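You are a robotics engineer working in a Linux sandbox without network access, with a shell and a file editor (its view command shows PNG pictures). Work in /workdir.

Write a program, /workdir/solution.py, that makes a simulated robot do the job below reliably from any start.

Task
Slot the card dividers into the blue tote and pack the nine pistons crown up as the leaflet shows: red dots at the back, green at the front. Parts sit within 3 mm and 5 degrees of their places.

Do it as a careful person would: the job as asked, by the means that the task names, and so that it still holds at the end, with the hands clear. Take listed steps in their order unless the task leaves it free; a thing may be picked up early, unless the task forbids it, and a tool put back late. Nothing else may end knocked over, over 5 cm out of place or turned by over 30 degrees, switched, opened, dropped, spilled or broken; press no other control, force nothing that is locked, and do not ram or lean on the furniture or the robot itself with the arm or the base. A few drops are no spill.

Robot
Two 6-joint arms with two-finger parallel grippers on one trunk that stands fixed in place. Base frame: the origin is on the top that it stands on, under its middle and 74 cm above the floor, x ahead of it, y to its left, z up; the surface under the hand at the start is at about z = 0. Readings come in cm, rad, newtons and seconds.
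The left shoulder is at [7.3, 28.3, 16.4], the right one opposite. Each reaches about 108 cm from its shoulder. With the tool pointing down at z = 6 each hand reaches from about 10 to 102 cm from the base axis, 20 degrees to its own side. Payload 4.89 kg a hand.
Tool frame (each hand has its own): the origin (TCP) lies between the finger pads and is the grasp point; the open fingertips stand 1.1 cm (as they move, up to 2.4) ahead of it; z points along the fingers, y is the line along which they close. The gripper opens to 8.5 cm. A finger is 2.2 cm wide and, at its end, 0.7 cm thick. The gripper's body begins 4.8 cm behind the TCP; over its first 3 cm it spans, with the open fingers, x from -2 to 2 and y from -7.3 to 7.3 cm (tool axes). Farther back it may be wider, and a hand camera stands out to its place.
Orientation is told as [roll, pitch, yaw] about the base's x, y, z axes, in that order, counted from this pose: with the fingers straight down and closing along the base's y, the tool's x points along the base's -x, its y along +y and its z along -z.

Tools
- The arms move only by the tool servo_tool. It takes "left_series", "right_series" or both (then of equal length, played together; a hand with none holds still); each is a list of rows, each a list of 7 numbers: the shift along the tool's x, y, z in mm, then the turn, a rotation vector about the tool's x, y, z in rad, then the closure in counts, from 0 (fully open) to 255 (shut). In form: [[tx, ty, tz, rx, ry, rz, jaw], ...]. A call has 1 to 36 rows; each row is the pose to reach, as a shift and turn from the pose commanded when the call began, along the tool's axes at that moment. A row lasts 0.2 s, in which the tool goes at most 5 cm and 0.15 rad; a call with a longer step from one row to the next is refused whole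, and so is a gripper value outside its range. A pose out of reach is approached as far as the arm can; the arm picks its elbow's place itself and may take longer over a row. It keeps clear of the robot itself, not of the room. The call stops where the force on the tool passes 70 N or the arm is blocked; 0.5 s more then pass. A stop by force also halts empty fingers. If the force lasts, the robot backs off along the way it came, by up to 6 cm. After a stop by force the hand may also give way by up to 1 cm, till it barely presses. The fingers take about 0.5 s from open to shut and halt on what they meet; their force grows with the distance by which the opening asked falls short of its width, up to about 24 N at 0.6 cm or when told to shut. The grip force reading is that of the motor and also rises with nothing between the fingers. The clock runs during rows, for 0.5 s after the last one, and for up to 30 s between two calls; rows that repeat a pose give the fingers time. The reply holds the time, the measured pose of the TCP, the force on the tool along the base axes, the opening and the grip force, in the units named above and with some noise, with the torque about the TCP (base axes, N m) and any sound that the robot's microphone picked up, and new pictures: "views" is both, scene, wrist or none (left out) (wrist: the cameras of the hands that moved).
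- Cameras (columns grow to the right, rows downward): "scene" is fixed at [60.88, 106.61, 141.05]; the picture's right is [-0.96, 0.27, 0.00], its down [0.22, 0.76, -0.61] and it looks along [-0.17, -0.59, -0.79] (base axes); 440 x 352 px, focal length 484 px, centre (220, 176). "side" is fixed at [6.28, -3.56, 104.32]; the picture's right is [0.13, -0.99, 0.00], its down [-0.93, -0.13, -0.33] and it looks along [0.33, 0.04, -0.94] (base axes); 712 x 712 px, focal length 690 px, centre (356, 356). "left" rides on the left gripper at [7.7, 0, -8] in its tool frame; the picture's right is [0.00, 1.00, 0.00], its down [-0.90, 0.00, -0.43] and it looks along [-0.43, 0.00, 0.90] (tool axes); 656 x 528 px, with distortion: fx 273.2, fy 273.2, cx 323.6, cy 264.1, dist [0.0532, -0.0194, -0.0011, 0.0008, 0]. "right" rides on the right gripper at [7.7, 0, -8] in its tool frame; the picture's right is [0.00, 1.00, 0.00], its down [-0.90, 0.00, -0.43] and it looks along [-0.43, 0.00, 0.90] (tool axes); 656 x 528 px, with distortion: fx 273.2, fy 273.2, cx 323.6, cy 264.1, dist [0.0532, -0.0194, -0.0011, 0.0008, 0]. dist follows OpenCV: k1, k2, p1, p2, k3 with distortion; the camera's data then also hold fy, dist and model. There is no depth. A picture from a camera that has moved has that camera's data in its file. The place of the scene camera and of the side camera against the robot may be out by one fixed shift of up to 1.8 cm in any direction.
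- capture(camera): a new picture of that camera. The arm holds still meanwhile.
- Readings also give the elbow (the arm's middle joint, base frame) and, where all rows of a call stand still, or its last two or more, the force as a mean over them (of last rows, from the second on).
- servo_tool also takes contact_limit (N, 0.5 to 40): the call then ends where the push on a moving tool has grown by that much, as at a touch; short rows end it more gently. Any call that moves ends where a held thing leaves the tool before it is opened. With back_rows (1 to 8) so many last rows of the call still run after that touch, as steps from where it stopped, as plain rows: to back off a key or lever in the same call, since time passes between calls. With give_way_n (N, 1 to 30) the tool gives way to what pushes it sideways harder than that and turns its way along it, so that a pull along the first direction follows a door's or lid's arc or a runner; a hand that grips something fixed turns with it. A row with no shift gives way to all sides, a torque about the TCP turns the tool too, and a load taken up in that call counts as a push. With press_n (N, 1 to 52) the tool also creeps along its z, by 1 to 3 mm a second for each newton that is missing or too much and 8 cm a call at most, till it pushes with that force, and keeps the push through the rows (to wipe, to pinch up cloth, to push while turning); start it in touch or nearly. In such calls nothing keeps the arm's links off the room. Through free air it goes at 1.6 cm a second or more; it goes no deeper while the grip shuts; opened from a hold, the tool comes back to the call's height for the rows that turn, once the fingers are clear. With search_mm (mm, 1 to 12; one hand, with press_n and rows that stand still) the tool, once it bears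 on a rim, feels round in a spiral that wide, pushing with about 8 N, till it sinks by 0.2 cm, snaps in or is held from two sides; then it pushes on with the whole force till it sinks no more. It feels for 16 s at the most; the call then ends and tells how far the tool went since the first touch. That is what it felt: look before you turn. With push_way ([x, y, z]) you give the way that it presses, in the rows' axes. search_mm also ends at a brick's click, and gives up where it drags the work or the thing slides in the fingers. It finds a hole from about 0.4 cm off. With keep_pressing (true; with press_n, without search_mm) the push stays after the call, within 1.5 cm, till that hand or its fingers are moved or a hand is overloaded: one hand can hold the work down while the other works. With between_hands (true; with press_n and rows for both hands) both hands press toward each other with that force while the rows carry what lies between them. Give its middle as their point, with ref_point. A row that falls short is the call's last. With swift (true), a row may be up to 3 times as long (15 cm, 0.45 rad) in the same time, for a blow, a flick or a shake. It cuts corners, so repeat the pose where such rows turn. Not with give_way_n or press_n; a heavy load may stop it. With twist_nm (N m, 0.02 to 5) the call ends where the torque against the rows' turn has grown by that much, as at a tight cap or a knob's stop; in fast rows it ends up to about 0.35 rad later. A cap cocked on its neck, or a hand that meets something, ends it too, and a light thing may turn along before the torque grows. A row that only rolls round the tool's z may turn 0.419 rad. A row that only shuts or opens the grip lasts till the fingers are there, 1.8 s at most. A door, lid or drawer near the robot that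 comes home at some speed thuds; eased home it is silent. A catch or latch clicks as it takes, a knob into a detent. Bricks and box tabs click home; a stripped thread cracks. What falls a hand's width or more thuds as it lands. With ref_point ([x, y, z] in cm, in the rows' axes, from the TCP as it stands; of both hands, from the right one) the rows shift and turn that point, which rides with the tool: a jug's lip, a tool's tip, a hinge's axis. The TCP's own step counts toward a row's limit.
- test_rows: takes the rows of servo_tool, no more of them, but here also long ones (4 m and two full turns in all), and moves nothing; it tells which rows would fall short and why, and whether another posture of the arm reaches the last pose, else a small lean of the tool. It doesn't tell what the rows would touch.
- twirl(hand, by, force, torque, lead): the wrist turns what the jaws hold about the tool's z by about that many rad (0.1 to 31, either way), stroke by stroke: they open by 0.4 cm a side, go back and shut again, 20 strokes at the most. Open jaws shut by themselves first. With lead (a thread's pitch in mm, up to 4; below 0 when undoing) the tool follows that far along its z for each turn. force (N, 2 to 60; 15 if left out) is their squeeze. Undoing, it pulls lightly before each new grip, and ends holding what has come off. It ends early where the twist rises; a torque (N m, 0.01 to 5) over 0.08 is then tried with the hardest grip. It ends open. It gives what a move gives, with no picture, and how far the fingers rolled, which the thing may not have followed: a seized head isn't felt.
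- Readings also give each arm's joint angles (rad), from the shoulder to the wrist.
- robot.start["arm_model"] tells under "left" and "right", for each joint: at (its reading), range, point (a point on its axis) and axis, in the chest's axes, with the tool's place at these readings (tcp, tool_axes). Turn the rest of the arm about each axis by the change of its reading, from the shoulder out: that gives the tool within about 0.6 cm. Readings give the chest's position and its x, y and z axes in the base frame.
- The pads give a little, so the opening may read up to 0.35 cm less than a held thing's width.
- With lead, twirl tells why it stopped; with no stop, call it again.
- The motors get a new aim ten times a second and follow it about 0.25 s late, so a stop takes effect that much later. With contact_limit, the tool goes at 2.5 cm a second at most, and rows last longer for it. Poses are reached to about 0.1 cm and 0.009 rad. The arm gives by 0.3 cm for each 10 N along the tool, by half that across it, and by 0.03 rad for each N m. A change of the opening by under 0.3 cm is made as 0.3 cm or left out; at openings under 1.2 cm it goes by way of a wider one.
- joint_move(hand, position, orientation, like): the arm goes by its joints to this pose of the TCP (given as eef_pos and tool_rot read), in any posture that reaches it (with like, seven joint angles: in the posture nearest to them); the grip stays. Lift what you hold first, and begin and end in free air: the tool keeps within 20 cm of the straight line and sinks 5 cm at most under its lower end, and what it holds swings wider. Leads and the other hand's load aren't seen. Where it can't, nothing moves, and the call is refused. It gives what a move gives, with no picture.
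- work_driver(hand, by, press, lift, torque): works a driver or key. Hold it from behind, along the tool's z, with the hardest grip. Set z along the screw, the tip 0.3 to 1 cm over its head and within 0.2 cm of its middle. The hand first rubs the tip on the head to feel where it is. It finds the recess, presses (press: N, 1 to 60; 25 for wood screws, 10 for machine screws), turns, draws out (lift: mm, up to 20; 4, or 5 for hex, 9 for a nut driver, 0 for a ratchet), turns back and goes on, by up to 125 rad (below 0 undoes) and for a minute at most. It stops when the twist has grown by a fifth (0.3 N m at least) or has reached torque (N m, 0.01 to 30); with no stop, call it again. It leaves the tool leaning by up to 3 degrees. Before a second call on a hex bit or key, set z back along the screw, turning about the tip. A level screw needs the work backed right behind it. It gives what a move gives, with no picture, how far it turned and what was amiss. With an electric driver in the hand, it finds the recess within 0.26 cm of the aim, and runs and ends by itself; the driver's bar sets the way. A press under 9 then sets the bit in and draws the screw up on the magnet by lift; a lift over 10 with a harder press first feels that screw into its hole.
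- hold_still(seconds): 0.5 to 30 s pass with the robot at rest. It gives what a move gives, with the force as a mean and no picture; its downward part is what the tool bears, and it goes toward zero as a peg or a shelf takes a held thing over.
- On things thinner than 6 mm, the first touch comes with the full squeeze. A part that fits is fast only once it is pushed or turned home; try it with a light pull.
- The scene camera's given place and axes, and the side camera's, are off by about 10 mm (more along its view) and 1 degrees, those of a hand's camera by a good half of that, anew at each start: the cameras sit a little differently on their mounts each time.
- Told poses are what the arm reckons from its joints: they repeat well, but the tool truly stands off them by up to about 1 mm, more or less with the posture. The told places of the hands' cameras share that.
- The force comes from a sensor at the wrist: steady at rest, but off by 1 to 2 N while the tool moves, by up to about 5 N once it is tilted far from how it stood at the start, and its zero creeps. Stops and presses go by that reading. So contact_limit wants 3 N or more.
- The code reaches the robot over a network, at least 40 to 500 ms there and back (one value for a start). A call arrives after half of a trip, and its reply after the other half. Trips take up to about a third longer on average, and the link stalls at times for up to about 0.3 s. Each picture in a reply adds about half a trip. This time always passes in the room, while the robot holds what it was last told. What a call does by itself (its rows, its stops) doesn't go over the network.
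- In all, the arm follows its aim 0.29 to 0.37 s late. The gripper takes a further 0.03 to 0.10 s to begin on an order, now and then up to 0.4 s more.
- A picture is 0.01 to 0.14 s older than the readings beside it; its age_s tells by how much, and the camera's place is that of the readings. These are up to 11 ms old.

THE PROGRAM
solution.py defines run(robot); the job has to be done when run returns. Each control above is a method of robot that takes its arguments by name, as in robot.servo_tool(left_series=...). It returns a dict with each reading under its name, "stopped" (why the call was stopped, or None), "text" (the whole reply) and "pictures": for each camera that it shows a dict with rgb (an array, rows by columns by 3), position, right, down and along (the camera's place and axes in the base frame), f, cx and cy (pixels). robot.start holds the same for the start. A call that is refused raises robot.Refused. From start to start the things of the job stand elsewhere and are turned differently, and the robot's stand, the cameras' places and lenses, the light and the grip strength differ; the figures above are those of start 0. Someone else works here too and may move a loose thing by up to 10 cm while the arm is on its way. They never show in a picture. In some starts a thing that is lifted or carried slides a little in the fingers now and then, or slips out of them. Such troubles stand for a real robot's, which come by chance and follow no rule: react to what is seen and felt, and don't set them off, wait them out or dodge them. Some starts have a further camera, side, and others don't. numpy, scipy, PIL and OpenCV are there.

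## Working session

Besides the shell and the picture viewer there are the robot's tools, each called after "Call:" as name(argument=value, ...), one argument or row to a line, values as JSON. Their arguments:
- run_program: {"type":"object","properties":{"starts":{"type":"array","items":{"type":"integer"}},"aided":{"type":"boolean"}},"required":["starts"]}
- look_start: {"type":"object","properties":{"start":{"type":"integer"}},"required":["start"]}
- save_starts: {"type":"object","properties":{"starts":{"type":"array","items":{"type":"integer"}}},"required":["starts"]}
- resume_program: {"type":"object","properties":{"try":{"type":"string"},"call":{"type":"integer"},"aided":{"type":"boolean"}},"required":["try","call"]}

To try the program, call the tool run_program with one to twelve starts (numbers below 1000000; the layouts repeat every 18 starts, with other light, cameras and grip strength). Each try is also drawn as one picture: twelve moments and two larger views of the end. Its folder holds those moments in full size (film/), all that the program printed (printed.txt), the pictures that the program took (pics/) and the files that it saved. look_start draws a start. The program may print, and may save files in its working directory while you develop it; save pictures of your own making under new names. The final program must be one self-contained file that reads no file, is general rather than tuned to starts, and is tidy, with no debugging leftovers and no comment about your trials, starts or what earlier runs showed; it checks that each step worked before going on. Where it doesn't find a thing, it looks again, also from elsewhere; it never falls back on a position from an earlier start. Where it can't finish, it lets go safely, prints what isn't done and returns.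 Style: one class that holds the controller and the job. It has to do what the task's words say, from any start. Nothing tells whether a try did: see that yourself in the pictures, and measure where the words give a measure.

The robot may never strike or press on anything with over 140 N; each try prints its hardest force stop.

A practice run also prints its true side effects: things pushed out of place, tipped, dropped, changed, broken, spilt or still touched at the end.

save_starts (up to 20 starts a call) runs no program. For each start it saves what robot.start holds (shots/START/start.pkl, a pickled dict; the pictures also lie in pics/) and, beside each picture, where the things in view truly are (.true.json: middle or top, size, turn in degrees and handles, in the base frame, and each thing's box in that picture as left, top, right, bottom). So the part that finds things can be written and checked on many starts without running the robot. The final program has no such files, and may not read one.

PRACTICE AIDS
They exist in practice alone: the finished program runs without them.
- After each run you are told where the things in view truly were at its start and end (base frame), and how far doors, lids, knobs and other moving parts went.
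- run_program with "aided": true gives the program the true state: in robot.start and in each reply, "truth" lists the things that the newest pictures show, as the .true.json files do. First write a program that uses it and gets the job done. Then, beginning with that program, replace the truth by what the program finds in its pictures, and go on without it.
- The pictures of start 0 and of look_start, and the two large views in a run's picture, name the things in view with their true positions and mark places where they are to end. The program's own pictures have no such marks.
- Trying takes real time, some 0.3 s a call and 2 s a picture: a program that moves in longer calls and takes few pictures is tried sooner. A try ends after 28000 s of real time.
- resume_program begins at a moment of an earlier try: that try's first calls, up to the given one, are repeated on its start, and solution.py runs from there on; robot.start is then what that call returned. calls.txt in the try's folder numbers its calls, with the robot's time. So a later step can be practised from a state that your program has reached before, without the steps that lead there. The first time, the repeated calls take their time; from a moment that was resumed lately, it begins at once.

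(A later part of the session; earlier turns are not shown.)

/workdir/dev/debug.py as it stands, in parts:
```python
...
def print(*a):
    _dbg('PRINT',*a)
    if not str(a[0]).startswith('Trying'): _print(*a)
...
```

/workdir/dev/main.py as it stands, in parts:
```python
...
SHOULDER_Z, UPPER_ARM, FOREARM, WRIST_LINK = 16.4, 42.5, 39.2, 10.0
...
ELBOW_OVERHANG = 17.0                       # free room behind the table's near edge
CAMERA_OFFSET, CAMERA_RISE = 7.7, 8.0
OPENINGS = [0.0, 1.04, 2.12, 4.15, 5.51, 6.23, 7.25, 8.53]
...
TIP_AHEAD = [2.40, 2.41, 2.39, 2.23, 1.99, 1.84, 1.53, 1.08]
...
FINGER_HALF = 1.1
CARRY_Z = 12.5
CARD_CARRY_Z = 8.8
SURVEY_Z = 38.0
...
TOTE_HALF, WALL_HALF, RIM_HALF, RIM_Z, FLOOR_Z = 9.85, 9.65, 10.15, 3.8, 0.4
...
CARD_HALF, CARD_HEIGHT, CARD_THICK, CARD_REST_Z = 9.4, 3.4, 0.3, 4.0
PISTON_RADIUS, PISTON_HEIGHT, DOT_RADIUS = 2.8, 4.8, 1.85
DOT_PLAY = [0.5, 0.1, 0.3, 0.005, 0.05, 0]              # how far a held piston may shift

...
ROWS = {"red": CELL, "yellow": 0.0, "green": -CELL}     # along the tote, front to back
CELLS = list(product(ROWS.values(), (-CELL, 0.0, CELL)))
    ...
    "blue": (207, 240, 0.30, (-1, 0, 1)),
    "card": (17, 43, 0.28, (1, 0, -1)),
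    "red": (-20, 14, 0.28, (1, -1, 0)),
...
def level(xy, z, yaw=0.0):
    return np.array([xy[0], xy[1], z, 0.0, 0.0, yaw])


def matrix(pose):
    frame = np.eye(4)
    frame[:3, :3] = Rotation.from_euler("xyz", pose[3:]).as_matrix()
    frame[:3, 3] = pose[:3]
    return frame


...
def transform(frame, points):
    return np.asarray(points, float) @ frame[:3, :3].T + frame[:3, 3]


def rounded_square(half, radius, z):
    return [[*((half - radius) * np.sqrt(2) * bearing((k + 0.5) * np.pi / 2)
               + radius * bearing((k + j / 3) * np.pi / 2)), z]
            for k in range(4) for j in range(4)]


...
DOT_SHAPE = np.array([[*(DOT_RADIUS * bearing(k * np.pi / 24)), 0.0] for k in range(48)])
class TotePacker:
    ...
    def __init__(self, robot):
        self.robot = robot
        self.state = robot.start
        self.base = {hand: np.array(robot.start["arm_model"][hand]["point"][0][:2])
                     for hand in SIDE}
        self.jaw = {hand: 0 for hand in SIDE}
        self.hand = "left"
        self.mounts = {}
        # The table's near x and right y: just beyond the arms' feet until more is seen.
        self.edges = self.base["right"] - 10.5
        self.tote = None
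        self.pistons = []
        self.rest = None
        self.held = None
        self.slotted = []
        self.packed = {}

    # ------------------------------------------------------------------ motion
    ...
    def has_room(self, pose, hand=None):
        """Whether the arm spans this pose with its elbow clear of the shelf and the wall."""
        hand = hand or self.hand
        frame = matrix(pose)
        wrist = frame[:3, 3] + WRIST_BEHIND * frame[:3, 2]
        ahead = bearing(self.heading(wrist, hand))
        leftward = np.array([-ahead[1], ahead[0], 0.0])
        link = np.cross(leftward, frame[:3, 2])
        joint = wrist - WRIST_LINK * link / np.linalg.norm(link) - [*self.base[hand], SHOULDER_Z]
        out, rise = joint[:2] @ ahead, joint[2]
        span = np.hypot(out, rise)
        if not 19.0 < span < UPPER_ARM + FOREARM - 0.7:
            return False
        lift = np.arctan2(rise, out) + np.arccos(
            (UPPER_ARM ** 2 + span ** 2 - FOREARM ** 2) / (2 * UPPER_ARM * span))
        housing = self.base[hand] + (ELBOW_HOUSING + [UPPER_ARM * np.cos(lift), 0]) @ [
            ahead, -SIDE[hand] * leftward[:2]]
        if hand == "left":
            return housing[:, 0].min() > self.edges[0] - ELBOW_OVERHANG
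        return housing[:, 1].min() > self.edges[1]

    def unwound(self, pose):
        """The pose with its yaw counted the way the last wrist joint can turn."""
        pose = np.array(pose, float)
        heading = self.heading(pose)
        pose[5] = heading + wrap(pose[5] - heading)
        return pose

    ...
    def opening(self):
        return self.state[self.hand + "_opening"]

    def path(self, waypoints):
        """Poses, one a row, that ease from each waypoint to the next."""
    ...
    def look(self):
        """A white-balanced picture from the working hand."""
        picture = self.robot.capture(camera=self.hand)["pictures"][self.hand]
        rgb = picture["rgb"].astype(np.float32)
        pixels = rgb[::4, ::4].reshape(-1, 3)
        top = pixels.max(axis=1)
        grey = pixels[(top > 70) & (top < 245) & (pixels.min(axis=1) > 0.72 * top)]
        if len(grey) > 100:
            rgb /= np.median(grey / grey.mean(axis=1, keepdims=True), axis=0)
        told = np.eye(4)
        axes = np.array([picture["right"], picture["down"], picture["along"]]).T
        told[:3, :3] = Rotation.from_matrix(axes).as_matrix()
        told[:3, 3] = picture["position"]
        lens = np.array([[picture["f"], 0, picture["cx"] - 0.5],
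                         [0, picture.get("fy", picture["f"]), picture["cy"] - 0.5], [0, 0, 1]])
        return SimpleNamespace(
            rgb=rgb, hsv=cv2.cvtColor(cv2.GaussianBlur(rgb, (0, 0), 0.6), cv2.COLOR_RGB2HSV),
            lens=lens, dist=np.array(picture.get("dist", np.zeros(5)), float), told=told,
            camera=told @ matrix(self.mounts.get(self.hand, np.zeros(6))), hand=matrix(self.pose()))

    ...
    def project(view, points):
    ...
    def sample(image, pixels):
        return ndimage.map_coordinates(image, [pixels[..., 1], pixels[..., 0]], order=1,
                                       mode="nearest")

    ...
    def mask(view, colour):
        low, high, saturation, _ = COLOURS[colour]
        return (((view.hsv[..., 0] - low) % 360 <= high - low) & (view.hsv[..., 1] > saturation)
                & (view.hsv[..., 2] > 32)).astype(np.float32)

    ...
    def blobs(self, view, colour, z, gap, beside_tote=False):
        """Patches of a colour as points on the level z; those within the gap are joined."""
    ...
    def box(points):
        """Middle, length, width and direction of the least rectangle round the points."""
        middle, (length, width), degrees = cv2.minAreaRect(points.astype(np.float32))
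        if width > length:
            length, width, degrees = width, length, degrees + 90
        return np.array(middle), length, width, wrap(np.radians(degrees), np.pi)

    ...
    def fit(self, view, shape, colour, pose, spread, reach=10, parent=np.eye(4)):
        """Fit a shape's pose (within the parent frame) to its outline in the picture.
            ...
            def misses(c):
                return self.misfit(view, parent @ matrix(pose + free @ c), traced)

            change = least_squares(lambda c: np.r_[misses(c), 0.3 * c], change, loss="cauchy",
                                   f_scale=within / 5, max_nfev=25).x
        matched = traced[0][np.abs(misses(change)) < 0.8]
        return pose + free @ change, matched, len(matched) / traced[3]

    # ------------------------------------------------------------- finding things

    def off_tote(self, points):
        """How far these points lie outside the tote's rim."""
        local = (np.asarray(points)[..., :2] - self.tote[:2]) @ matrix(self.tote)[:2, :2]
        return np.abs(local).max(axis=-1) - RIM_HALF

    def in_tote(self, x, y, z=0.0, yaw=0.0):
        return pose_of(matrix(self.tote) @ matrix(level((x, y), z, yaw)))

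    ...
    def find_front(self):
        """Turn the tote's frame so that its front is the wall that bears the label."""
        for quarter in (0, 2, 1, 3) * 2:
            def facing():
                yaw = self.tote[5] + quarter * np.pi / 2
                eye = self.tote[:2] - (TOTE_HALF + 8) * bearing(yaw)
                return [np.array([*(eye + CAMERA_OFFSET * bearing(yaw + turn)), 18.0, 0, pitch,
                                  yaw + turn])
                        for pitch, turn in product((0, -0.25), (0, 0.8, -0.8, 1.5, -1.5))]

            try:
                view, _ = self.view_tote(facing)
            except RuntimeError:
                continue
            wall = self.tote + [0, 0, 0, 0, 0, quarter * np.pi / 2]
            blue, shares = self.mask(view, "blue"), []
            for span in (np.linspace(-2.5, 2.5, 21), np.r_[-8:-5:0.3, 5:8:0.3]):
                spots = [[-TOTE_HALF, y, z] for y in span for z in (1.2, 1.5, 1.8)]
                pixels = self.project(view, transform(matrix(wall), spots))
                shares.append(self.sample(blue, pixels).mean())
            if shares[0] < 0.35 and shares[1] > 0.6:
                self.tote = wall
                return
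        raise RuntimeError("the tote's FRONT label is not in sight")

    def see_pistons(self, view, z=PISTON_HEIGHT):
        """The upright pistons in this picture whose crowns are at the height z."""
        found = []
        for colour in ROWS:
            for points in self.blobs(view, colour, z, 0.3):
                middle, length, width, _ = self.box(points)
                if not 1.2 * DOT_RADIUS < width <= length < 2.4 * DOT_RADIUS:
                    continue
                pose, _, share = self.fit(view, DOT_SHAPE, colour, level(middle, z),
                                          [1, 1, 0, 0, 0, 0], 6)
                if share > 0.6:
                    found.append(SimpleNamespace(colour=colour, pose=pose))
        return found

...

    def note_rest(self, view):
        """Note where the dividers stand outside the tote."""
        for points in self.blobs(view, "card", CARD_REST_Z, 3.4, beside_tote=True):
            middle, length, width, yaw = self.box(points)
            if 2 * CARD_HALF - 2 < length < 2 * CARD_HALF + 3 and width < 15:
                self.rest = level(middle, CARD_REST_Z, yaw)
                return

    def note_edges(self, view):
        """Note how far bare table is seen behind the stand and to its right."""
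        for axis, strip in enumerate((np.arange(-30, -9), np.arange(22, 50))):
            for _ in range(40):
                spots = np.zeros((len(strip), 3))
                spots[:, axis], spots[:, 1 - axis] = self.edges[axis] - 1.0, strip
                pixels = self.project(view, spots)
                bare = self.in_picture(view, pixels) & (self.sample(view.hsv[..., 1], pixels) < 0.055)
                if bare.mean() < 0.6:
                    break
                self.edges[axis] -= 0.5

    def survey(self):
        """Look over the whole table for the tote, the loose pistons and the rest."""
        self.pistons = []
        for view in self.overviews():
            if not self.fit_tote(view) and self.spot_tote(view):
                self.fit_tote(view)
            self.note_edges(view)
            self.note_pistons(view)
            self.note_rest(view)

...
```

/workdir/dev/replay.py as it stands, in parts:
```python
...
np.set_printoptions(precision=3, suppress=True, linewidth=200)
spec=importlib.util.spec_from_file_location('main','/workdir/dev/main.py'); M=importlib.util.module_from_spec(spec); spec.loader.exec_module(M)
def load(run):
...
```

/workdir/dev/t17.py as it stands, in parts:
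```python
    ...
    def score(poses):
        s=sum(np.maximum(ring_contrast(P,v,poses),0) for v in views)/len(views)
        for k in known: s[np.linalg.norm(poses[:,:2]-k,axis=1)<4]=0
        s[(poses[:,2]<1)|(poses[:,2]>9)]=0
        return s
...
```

```bash
cd /workdir; python - <<'EOF'
s=open('dev/main.py').read()
def rep(a,b,n=1):
    global s
    assert s.count(a)==n,(a,s.count(a))
    s=s.replace(a,b)
def between(a,b,new):
    global s
    i=s.index(a); j=s.index(b,i); s=s[:i]+new+s[j:]

rep('''CARRY_Z = 12.5
''','''PITCH_RANGE = (-0.35, 0.9)                  # of a hand near the table; below 0 the camera dips
CARRY_Z = 12.5
''')
rep('''DOT_PLAY =''','''RING_DEPTH, RING_PITCH = 1.2, 0.48                      # middle ring groove under the crown
REST_HALF = np.array([CARD_HALF, 8.0])
LEAFLET_HEIGHT, LEAFLET_SLOPE = 26.5, 0.36
DOT_PLAY =''')
rep('''    "card": (17''','''    "print": (195, 240, 0.18, (-1, 0, 1)),
    "card": (17''')
rep('''def rounded_square(''','''def tip_ahead(opening):
    return np.interp(opening, OPENINGS, TIP_AHEAD)


def hand_outline(opening):
    """Points on the fingers, the gripper, its camera and the wrist, in the hand's frame."""
    pad, tip = opening / 2, -tip_ahead(opening)
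    slices = [(0, FINGER_HALF, pad, tip), (0, FINGER_HALF, pad + 0.7, tip),
              (0, FINGER_HALF, pad + 0.9, tip + 1.8), (0, FINGER_HALF, pad + 1.2, tip + 3.6),
              (0, 1.4, pad + 2.4, tip + 4.6), (0, 2.0, 5.6 + 0.2 * opening, 4.8),
              (0, 2.0, 5.6 + 0.2 * opening, 7.8), (0, 3.5, 3.5, 11.0), (0, 3.5, 3.5, 16.0),
              (0, 6.0, 6.0, 21.0), (0, 6.0, 6.0, 28.0), (-CAMERA_OFFSET, 2.3, 2.3, CAMERA_RISE - 1),
              (-CAMERA_OFFSET, 2.3, 2.3, CAMERA_RISE + 3)]
    return np.array([[x + a * half_x, b * half_y, z] for x, half_x, half_y, z in slices
                     for a in (-1, 0, 1) for b in (-1, 1)])


def rounded_square(''')
rep('''        self.pistons = []
        self.rest = None
        self.held = None
''','''        self.leaflet = None
        self.pistons = []
        self.rest = None
        self.held = None
        self.lost_at = None
        self.random = np.random.default_rng(0)
''')
rep('''        if not 19.0 < span < UPPER_ARM + FOREARM - 0.7:''','''        if not 19.0 < span < UPPER_ARM + FOREARM - 0.7 or rise + SHOULDER_Z < 13.0:''')
rep('''    def unwound(self, pose):''','''    def headroom(self, points):
        """How far these points stay from the wall and the leaflet."""
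        x, y, z = points.T
        gaps = y - self.edges[1]
        if self.leaflet is not None:
            foot, right, left = self.leaflet
            gaps = np.minimum(gaps, np.max([foot + LEAFLET_SLOPE * z - x, right - y, y - left,
                                            z - LEAFLET_HEIGHT], axis=0))
        return gaps.min()

    def clearance(self, points, but=None):
        """How far these points stay from all that is known to stand on the table, but one piston."""
        z = points[:, 2]
        gaps = [np.maximum(self.off_tote(points), z - RIM_Z)]
        if self.rest is not None:
            local = transform(np.linalg.inv(matrix(self.rest)), points)
            gaps.append(np.maximum((np.abs(local[:, :2]) - REST_HALF).max(axis=1), z - CARD_REST_Z))
        columns = [(p.pose, PISTON_RADIUS) for p in self.pistons if p is not but]
        columns += [(self.in_tote(*cell, FLOOR_Z + PISTON_HEIGHT), PISTON_RADIUS)
                    for cell in self.packed]
        columns += [(level(xy, 99.0), POST_RADIUS) for xy in (*self.base.values(), (0.0, 0.0))]
        for top, radius in columns:
            gaps.append(np.maximum(np.linalg.norm(points[:, :2] - top[:2], axis=1) - radius,
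                                   z - top[2]))
        return min(np.min(gaps), self.headroom(points))

    def unwound(self, pose):''')
rep('''CAMERA_OFFSET, CAMERA_RISE''','''POST_RADIUS = 7.5                           # of an arm's foot and of the pole between them
CAMERA_OFFSET, CAMERA_RISE''')
rep('''            return False
        picks =''','''            return False
        outline = hand_outline(self.opening())
        gaps = [self.headroom(transform(matrix(pose), outline)) for pose in poses]
        if min(gaps) < min(gaps[0] - 0.2, 0.0):
            return False
        picks =''')
rep('''            rgb=rgb, hsv=cv2.cvtColor(cv2.GaussianBlur(rgb, (0, 0), 0.6), cv2.COLOR_RGB2HSV),
''','''            rgb=rgb, hsv=cv2.cvtColor(cv2.GaussianBlur(rgb, (0, 0), 0.6), cv2.COLOR_RGB2HSV),
            shade=np.log(rgb.mean(axis=2) + 10),
''')
rep('''    # ------------------------------------------------------------- finding things
''','''    def search(self, score, poses, spread):
        """Improve the best of many poses by random steps; return the winner and its score."""
        scores = score(poses)
        for turn in range(25):
            best = np.argsort(-scores)[:max(10, int(400 * 0.8 ** turn))]
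            shape = (len(best), 8000 // len(best), 6)
            steps = (self.random.normal(size=shape) * spread * 0.93 ** turn
                     * self.random.uniform(0.05, 1, shape[:2] + (1,)))
            steps[:, 0] = 0
            tries = poses[best, None] + steps
            scores = score(tries.reshape(-1, 6)).reshape(shape[:2])
            poses, scores = tries[np.arange(len(best)), scores.argmax(axis=1)], scores.max(axis=1)
        return poses[scores.argmax()], scores.max()

    # ------------------------------------------------------------- finding things
''')
between('''            blue, shares = self.mask(view, "blue"), []''','''                self.tote = wall''','''            saturations = []
            for span in (np.linspace(-2.5, 2.5, 21), np.r_[-8:-5:0.3, 5:8:0.3]):
                spots = [[-TOTE_HALF, y, z] for y in span for z in (1.2, 1.5, 1.8)]
                pixels = self.project(view, transform(matrix(wall), spots))
                saturations.append(np.median(self.sample(view.hsv[..., 1], pixels)))
            if saturations[0] < 0.5 * saturations[1] and saturations[1] > 0.15:
''')
between('''    def see_pistons(self''','''    def note_rest(self''','''    def see_pistons(self, view):
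        """The pistons that stand on the table or in a cell of the tote in this picture."""
        found = []
        for colour, z in product(ROWS, (PISTON_HEIGHT, FLOOR_Z + PISTON_HEIGHT)):
            for points in self.blobs(view, colour, z, 0.3):
                middle, length, width, _ = self.box(points)
                inside = self.off_tote(middle) < 0
                if inside != (z > PISTON_HEIGHT) or not (
                        1.2 * DOT_RADIUS < width <= length < 2.4 * DOT_RADIUS):
                    continue
                pose, _, share = self.fit(view, DOT_SHAPE, colour, level(middle, z),
                                          [1, 1, 0, 0, 0, 0], 6)
                cells = [cell for cell in CELLS
                         if np.linalg.norm(pose[:2] - self.in_tote(*cell)[:2]) < 0.7]
                if share > 0.6 and inside == bool(cells):
                    found.append(SimpleNamespace(colour=colour, pose=pose, cell=[*cells, None][0]))
        return found

    def note_pistons(self, view):
        """Bring the packed and the loose pistons up to date; return the loose ones in view."""
        seen = self.see_pistons(view)
        packed = [p for p in seen if p.cell and p.cell[0] == ROWS[p.colour]]
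        self.packed |= {p.cell for p in packed}
        loose = [p for p in seen if not any(p is q for q in packed)]
        self.pistons = loose + [p for p in self.pistons if all(
            np.linalg.norm(p.pose[:2] - q.pose[:2]) > 4 for q in seen)]
        return loose

''')
rep('''        self.packed = {}
''','''        self.packed = set()
''')
rep('''    def note_edges(self, view):''','''    def note_leaflet(self, view):
        """Note the leaflet's foot and sides, from the lowest of the blue totes printed on it."""
        prints = [points for points in self.blobs(view, "print", 1.5, 0.3, beside_tote=True)
                  if points[:, 0].min() > self.tote[0] + RIM_HALF + 2 and np.ptp(points[:, 1]) > 4]
        if prints:
            points = np.vstack(prints)
            foot = points[:, 0].min()
            sides = points[points[:, 0] < foot + 4, 1]
            if np.ptp(sides) > 30:
                self.leaflet = np.array([foot - 1.5, sides.min() - 2.5, sides.max() + 2.5])

    def note_edges(self, view):''')
rep('''            self.note_edges(view)
''','''            self.note_edges(view)
            self.note_leaflet(view)
''')
open('dev/main.py','w').write(s)
EOF
cat > dev/t18.py <<'EOF'
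import sys; sys.path.insert(0,'dev')
from replay import *
for run in ['012_start%d'%k for k in range(9,18)]+['011_start8','011_start5']:
    P,caps,view=load(run)
    T={t['name'][:4]:t for c in caps[:10] for t in c.r['truth']}; b=T['blue']; P.tote=M.level(b['centre'],0,np.radians(b['yaw']+90)); l=T['tote']['centre']
    print(run,'true',np.round([l[0]-9.65,l[1]-21,l[1]+21],1),T['tote']['yaw'],end=' ')
    for c in caps:
        if 21<=c.n<=32:
            P.leaflet=None; P.note_leaflet(view(c)); print(None if P.leaflet is None else np.round(P.leaflet,1),end=' ')
    print()
EOF
python dev/t18.py
```

```text
012_start9 true [ 51.1 -21.7  20.3] -88.0 None None None None Traceback (most recent call last):
  File "/workdir/dev/t18.py", line 5, in <module>
    T={t['name'][:4]:t for c in caps[:10] for t in c.r['truth']}; b=T['blue']; P.tote=M.level(b['centre'],0,np.radians(b['yaw']+90)); l=T['tote']['centre']
                                                                    ~^^^^^^^^
KeyError: 'blue'
```

```bash
cd /workdir; cat > dev/t18.py <<'EOF'
import sys,re; sys.path.insert(0,'dev')
from replay import *
for run in ['012_start%d'%k for k in range(9,18)]+['011_start8','011_start5']:
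    P,caps,view=load(run)
    T={t['name'][:4]:t for c in caps for t in c.r['truth'] or []}
    P.tote=np.array(re.search(r'calibrate: \w+ \[[^\]]*\] \[([^\]]*)\]',open('runs/'+run+'/debug.txt').read())[1].split(),float)
    l=T['tote']['centre'] if 'tote' in T else np.zeros(3)
    print(run,'true',np.round([l[0]-9.65,l[1]-21,l[1]+21],1),end=' ')
    for c in caps:
        if 21<=c.n<=32:
            P.leaflet=None; v=view(c); P.note_leaflet(v); print(None if P.leaflet is None else np.round(P.leaflet,1),end=' ')
            if run=='012_start9' and c.n<25:
                print([(len(p),p.min(axis=0).round(),p.max(axis=0).round()) for p in P.blobs(v,'print',1.5,0.3,True)][:8])
                cv2.imwrite('dev/a.png',np.hstack([v.rgb[:,:,::-1],np.dstack([P.mask(v,'print')*255]*3)]))
    print()
EOF
python dev/t18.py
```

```text
012_start9 true [ 51.1 -21.7  20.3] None [(2161, array([ 19., -11.]), array([42., 12.])), (318, array([ 0., -3.]), array([2., 3.])), (262, array([ 53., -20.]), array([ 62., -12.])), (226, array([68., 17.]), array([70., 22.])), (137, array([ 54., -12.]), array([59., -6.])), (126, array([68.,  3.]), array([70.,  6.])), (88, array([55., -6.]), array([57., -2.])), (83, array([52., 12.]), array([55., 15.]))]
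None None None 
012_start10 true [ 46.1 -25.7  16.3] None None [ 60.2 -24.9  32.9] None 
012_start11 true [ 52.2 -18.9  23.1] None None None None 
012_start12 true [ 46.2 -20.2  21.8] None None [ 60.6 -16.8  40.3] [ 58.8 -24.8  19.5] 
012_start13 true [ 46.8 -17.6  24.4] None None None None 
012_start14 true [ 51.4 -19.5  22.5] None None None None 
012_start15 true [ 51.2 -15.7  26.3] None None None None 
012_start16 true [ 51.6 -28.   14. ] None None None None 
012_start17 true [ 54. -22.  20.] None None None None 
011_start8 true [ 42.4 -22.2  19.8] None None None None 
011_start5 true [ 52.4 -23.8  18.2] None None None None [ WARN:0@0.304] global loadsave.cpp:1063 imwrite_ Unsupported depth image for selected encoder is fallbacked to CV_8U.
```

View /workdir/dev/a.png

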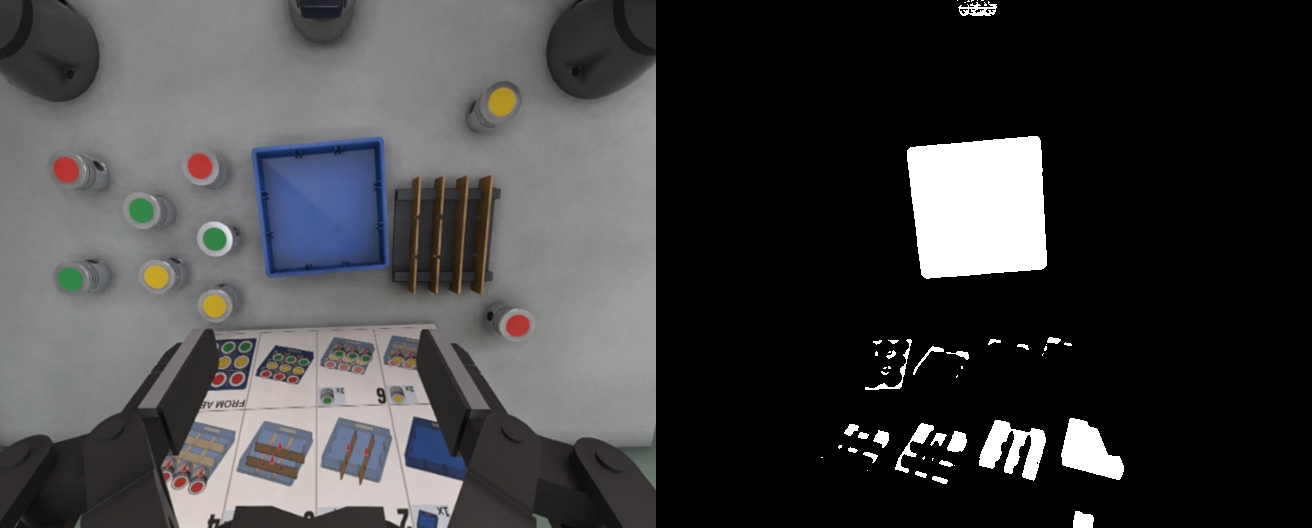

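```bash
cd /workdir; python - <<'EOF'
s=open('dev/main.py').read()
i=s.index('        prints = [points for points'); j=s.index('    def note_edges')
s=s[:i]+'''        for points in self.blobs(view, "print", 2.0, 6.0, beside_tote=True):
            points = points[(points[:, 0] > self.tote[0] + RIM_HALF + 4)
                            & (np.abs(points[:, 1] - self.tote[1]) < 38)]
            if len(points) > 100:
                foot = np.percentile(points[:, 0], 0.5)
                sides = points[points[:, 0] < foot + 4, 1]
                if np.ptp(sides) > 28:
                    self.leaflet = np.array([foot - 2.0, sides.min() - 2.5, sides.min() + 42.5])

'''+s[j:]
open('dev/main.py','w').write(s)
EOF
sed -i "/if run=='012_start9'/,+2d" dev/t18.py; python dev/t18.py
```

```text
012_start9 true [ 51.1 -21.7  20.3] [ 50.4 -20.7  24.3] None [ 50.3 -22.7  22.3] [ 50.6 -26.   19. ] 
012_start10 true [ 46.1 -25.7  16.3] [ 44.8 -28.9  16.1] None [ 44.8 -26.3  18.7] [ 45.  -29.3  15.7] 
012_start11 true [ 52.2 -18.9  23.1] [ 50.5 -18.9  26.1] None None [ 50.6 -24.1  20.9] 
012_start12 true [ 46.2 -20.2  21.8] [ 44.9 -21.8  23.2] None [ 45.2 -20.4  24.6] [ 45.3 -26.1  18.9] 
012_start13 true [ 46.8 -17.6  24.4] [ 46.1 -20.3  24.7] None [ 46.  -18.5  26.5] [ 46.1 -23.6  21.4] 
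012_start14 true [ 51.4 -19.5  22.5] [ 50.6 -19.   26. ] None None None 
012_start15 true [ 51.2 -15.7  26.3] [ 49.9 -17.8  27.2] None [ 49.9 -16.3  28.7] [ 50. -21.  24.] 
012_start16 true [ 51.6 -28.   14. ] [ 50.9 -19.4  25.6] None None [ 50.8 -29.6  15.4] 
012_start17 true [ 54. -22.  20.] [ 53.2 -19.3  25.7] None None None 
011_start8 true [ 42.4 -22.2  19.8] [ 41.6 -25.5  19.5] None [ 41.6 -23.1  21.9] [ 41.6 -28.3  16.7] 
011_start5 true [ 52.4 -23.8  18.2] [ 51.5 -20.4  24.6] None None None 
```

```bash
cd /workdir; ls; ls dev; wc -l dev/main.py; cat dev/mk.py; cat dev/debug.py
```

```text
dev
pics
runs
shots
solution.py
start0
a.png
b.png
base.py
cal0.npy
debug.py
e1.py
e2.py
e20.py
e21.py
e22.py
e3.py
e4.py
e5.py
main.py
main_v1.py
main_v2.py
mk.py
mont.py
replay.py
scene0.png
scene1.png
side0.png
side1.png
sum.py
t1.py
t10.py
t11.py
t12.py
t13.py
t14.py
t15.py
t16.py
t17.py
t18.py
t2.py
t3.py
t4.py
t5.py
t6.py
t7.py
t8.py
t9.py
v0.py
991 dev/main.py
# usage: mk.py [exp.py] [RUN CALL]   -> builds solution.py
import sys,pickle,base64,os,re,numpy as np
open('/workdir/solution.py','w').write('def run(robot):\n    print("BUILD FAILED")\n')
a=sys.argv[1:]; out=open('/workdir/dev/main.py').read()+open('/workdir/dev/debug.py').read()
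exps=[x for x in a if x.endswith('.py')]; a=[x for x in a if not x.endswith('.py')]
if a:
    run,call='/workdir/runs/'+a[0],int(a[1])
    if os.path.exists(run+'/snaps.pkl'):
        sn=pickle.load(open(run+'/snaps.pkl','rb')); blob=sn[min([k for k in sn if k>=call] or [max(sn)])]
    else:
        T=open(run+'/debug.txt').read(); arr=lambda t:np.array(t.split(),float)
        L=[(int(m[1]),m[2]) for m in re.finditer(r'\[(\d+)\] (.*)',T) if int(m[1])<=call]
        mounts={m[1]:arr(m[2]) for n,l in L for m in [re.match(r'calibrate: (\w+) \[([^\]]*)\]',l)] if m}
        t=[arr(m[1]) for n,l in L for m in [re.match(r'view_tote: \[([^\]]*)\]',l)] if m][-1]
        e=[arr(m[1]) for n,l in L for m in [re.match(r'survey.*\[([^\]]*)\]$',l)] if m][-1]
        hand={'left':'right','right':'left'}[[l.split()[1] for n,l in L if l.startswith('park')][-1]]
        log=pickle.load(open(run+'/log.pkl','rb')); jaw={'left':0,'right':0}
        for n,name,kw,r in log[:call]:
            if name=='servo_tool':
                for h in jaw:
                    if h+'_series' in kw: jaw[h]=kw[h+'_series'][-1][6]
        st=pickle.load(open('/workdir/shots/0/start.pkl','rb'))
        blob=pickle.dumps(dict(base={h:np.array(st['arm_model'][h]['point'][0][:2]) for h in jaw},jaw=jaw,hand=hand,mounts=mounts,edges=e,tote=np.array([t[0],t[1],0,0,0,t[2]]),pistons=[],rest=None,held=None,slotted=[],packed={}))
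    out+="\nimport base64 as _b\nSNAP=_pk.loads(_b.b64decode(%r)); CALL=%d\n"%(base64.b64encode(blob).decode(),call)
for e in exps: out+='\n'+open('/workdir/dev/'+e).read()
import ast; ast.parse(out); open('/workdir/solution.py','w').write(out)


# ---- development harness
_LOG=open('debug.txt','w'); _print=print
def _dbg(*a): _print(*a,file=_LOG,flush=True)
def print(*a):
    _dbg('PRINT',*a)
    if not str(a[0]).startswith('Trying'): _print(*a)
import pickle as _pk, time as _time, traceback as _tb
np.set_printoptions(precision=3, suppress=True, linewidth=200)
class _Spy:
    def __init__(s, robot): s._r=robot; s.start=robot.start; s.Refused=robot.Refused; s.n=0; s.truth=robot.start.get('truth'); s.log=[]; s.snaps={}; s.P=None
    def __getattr__(s, name):
        def call(**kw):
            if s.P is not None and name!='test_rows': s.snaps[s.n]=_pk.dumps({k:v for k,v in s.P.__dict__.items() if k not in('robot','state')})
            r=getattr(s._r,name)(**kw); s.n+=1
            if name=='capture': s.truth=r.get('truth')
            if r.get('stopped') and 'as was asked' not in r['stopped']: _dbg('   !!',s.n,name,r['stopped'][:70],r['left_eef_pos'],r['right_eef_pos'])
            if name=='test_rows' and 'fall short' in r['text']: _dbg('   test',s.n,r['text'][:150])
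            for k in r:
                if 'sound' in k or 'heard' in k: _dbg('   SOUND',s.n,k,r[k])
            s.log.append((s.n,name,kw if name!='test_rows' else None,{k:({c:{a:b for a,b in p.items() if a!='rgb'} for c,p in v.items()} if k=='pictures' else v) for k,v in r.items()}))
            return r
        return call
def _hook(name, after):
    if not hasattr(TotePacker,name): return
    f=getattr(TotePacker,name)
    def g(self,*a,**k):
        try: r=f(self,*a,**k)
        except RuntimeError as e:
            _dbg('   [%d] %s raised %s'%(self.robot.n,name,e)); raise
        m=after(self,r,a)
        if m: _dbg('   [%d] %s:'%(self.robot.n,name),*m)
        return r
    setattr(TotePacker,name,g)
def _true_held(s,pose):
    if not s.robot.truth or s.held is None: return ''
    P=transform(matrix(s.pose())@matrix(pose),[[0,0,-1.7 if s.held.colour=='card' else -2.4]])[0]
    o=min(s.robot.truth,key=lambda o:np.linalg.norm(np.array(o['centre'])-P))
    return 'err',np.round(P-o['centre'],2),o['name'][:6],o['tilt']
_hook('calibrate',lambda s,r,a:(s.hand,s.mounts[s.hand],s.tote))
_hook('survey',lambda s,r,a:([(p.colour[0],*np.round(p.pose[:2],1).tolist()) for p in s.pistons],s.rest,s.edges))
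_hook('find_front',lambda s,r,a:(s.tote,))
_hook('use',lambda s,r,a:None)
_hook('park',lambda s,r,a:(s.hand,))
_hook('view_tote',lambda s,r,a:(s.tote[[0,1,5]],))
_hook('square_divider',lambda s,r,a:(s.held.pose,))
_hook('see_dividers',lambda s,r,a:([(np.round(d.pose[[0,1,5]],2).tolist(),bool(d.notches_up)) for d in r],))
_hook('fit_held',lambda s,r,a:(s.hand,s.held.colour,r,s.opening(),*_true_held(s,r)))
_hook('feel',lambda s,r,a:(r,'short',np.round(s.pose()-s.unwound(a[-1]),3),s.state[s.hand+'_force']))
def _odd(s):
    return [(t['name'][:6],t['centre'],t['yaw'],t['tilt'],t['foot_top_z']) for t in (s.robot.truth or []) if ('card' in t['name'] or 'dot' in t['name']) and (min(t['tilt'],180-t['tilt'])>3 or t['foot_top_z'][0]>0.7 or ('dot' in t['name'] and t['tilt']>3))]
_hook('look',lambda s,r,a:('ODD',_odd(s)) if s.held is None and _odd(s) and _odd(s)!=s.__dict__.get('_o') and not s.__dict__.update(_o=_odd(s)) else None)
def run(robot):
    spy=_Spy(robot); t=_time.time()
    try:
        if 'SNAP' in globals():
            P=TotePacker.__new__(TotePacker); P.__dict__.update(SNAP); P.robot=spy; P.state=robot.start; spy.P=P; spy.n=CALL
            if 'left_eef_pos' not in P.state: P.state=robot.hold_still(seconds=0.5); spy.n+=1
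        else: P=spy.P=TotePacker(spy)
        globals().get('experiment',TotePacker.run)(P)
    except Exception: _dbg(_tb.format_exc()); _print(_tb.format_exc()[-120:])
    spy.snaps[spy.n]=_pk.dumps({k:v for k,v in P.__dict__.items() if k not in('robot','state')})
    _pk.dump(spy.log,open('log.pkl','wb')); _pk.dump(spy.snaps,open('snaps.pkl','wb'))
    hard=[l for x in spy.log for l in x[3].get('text','').split('\n') if 'hardest' in l][-1:]
    print('real time',round(_time.time()-t),'cpu',round(_time.process_time()),'calls',spy.n,hard)
```

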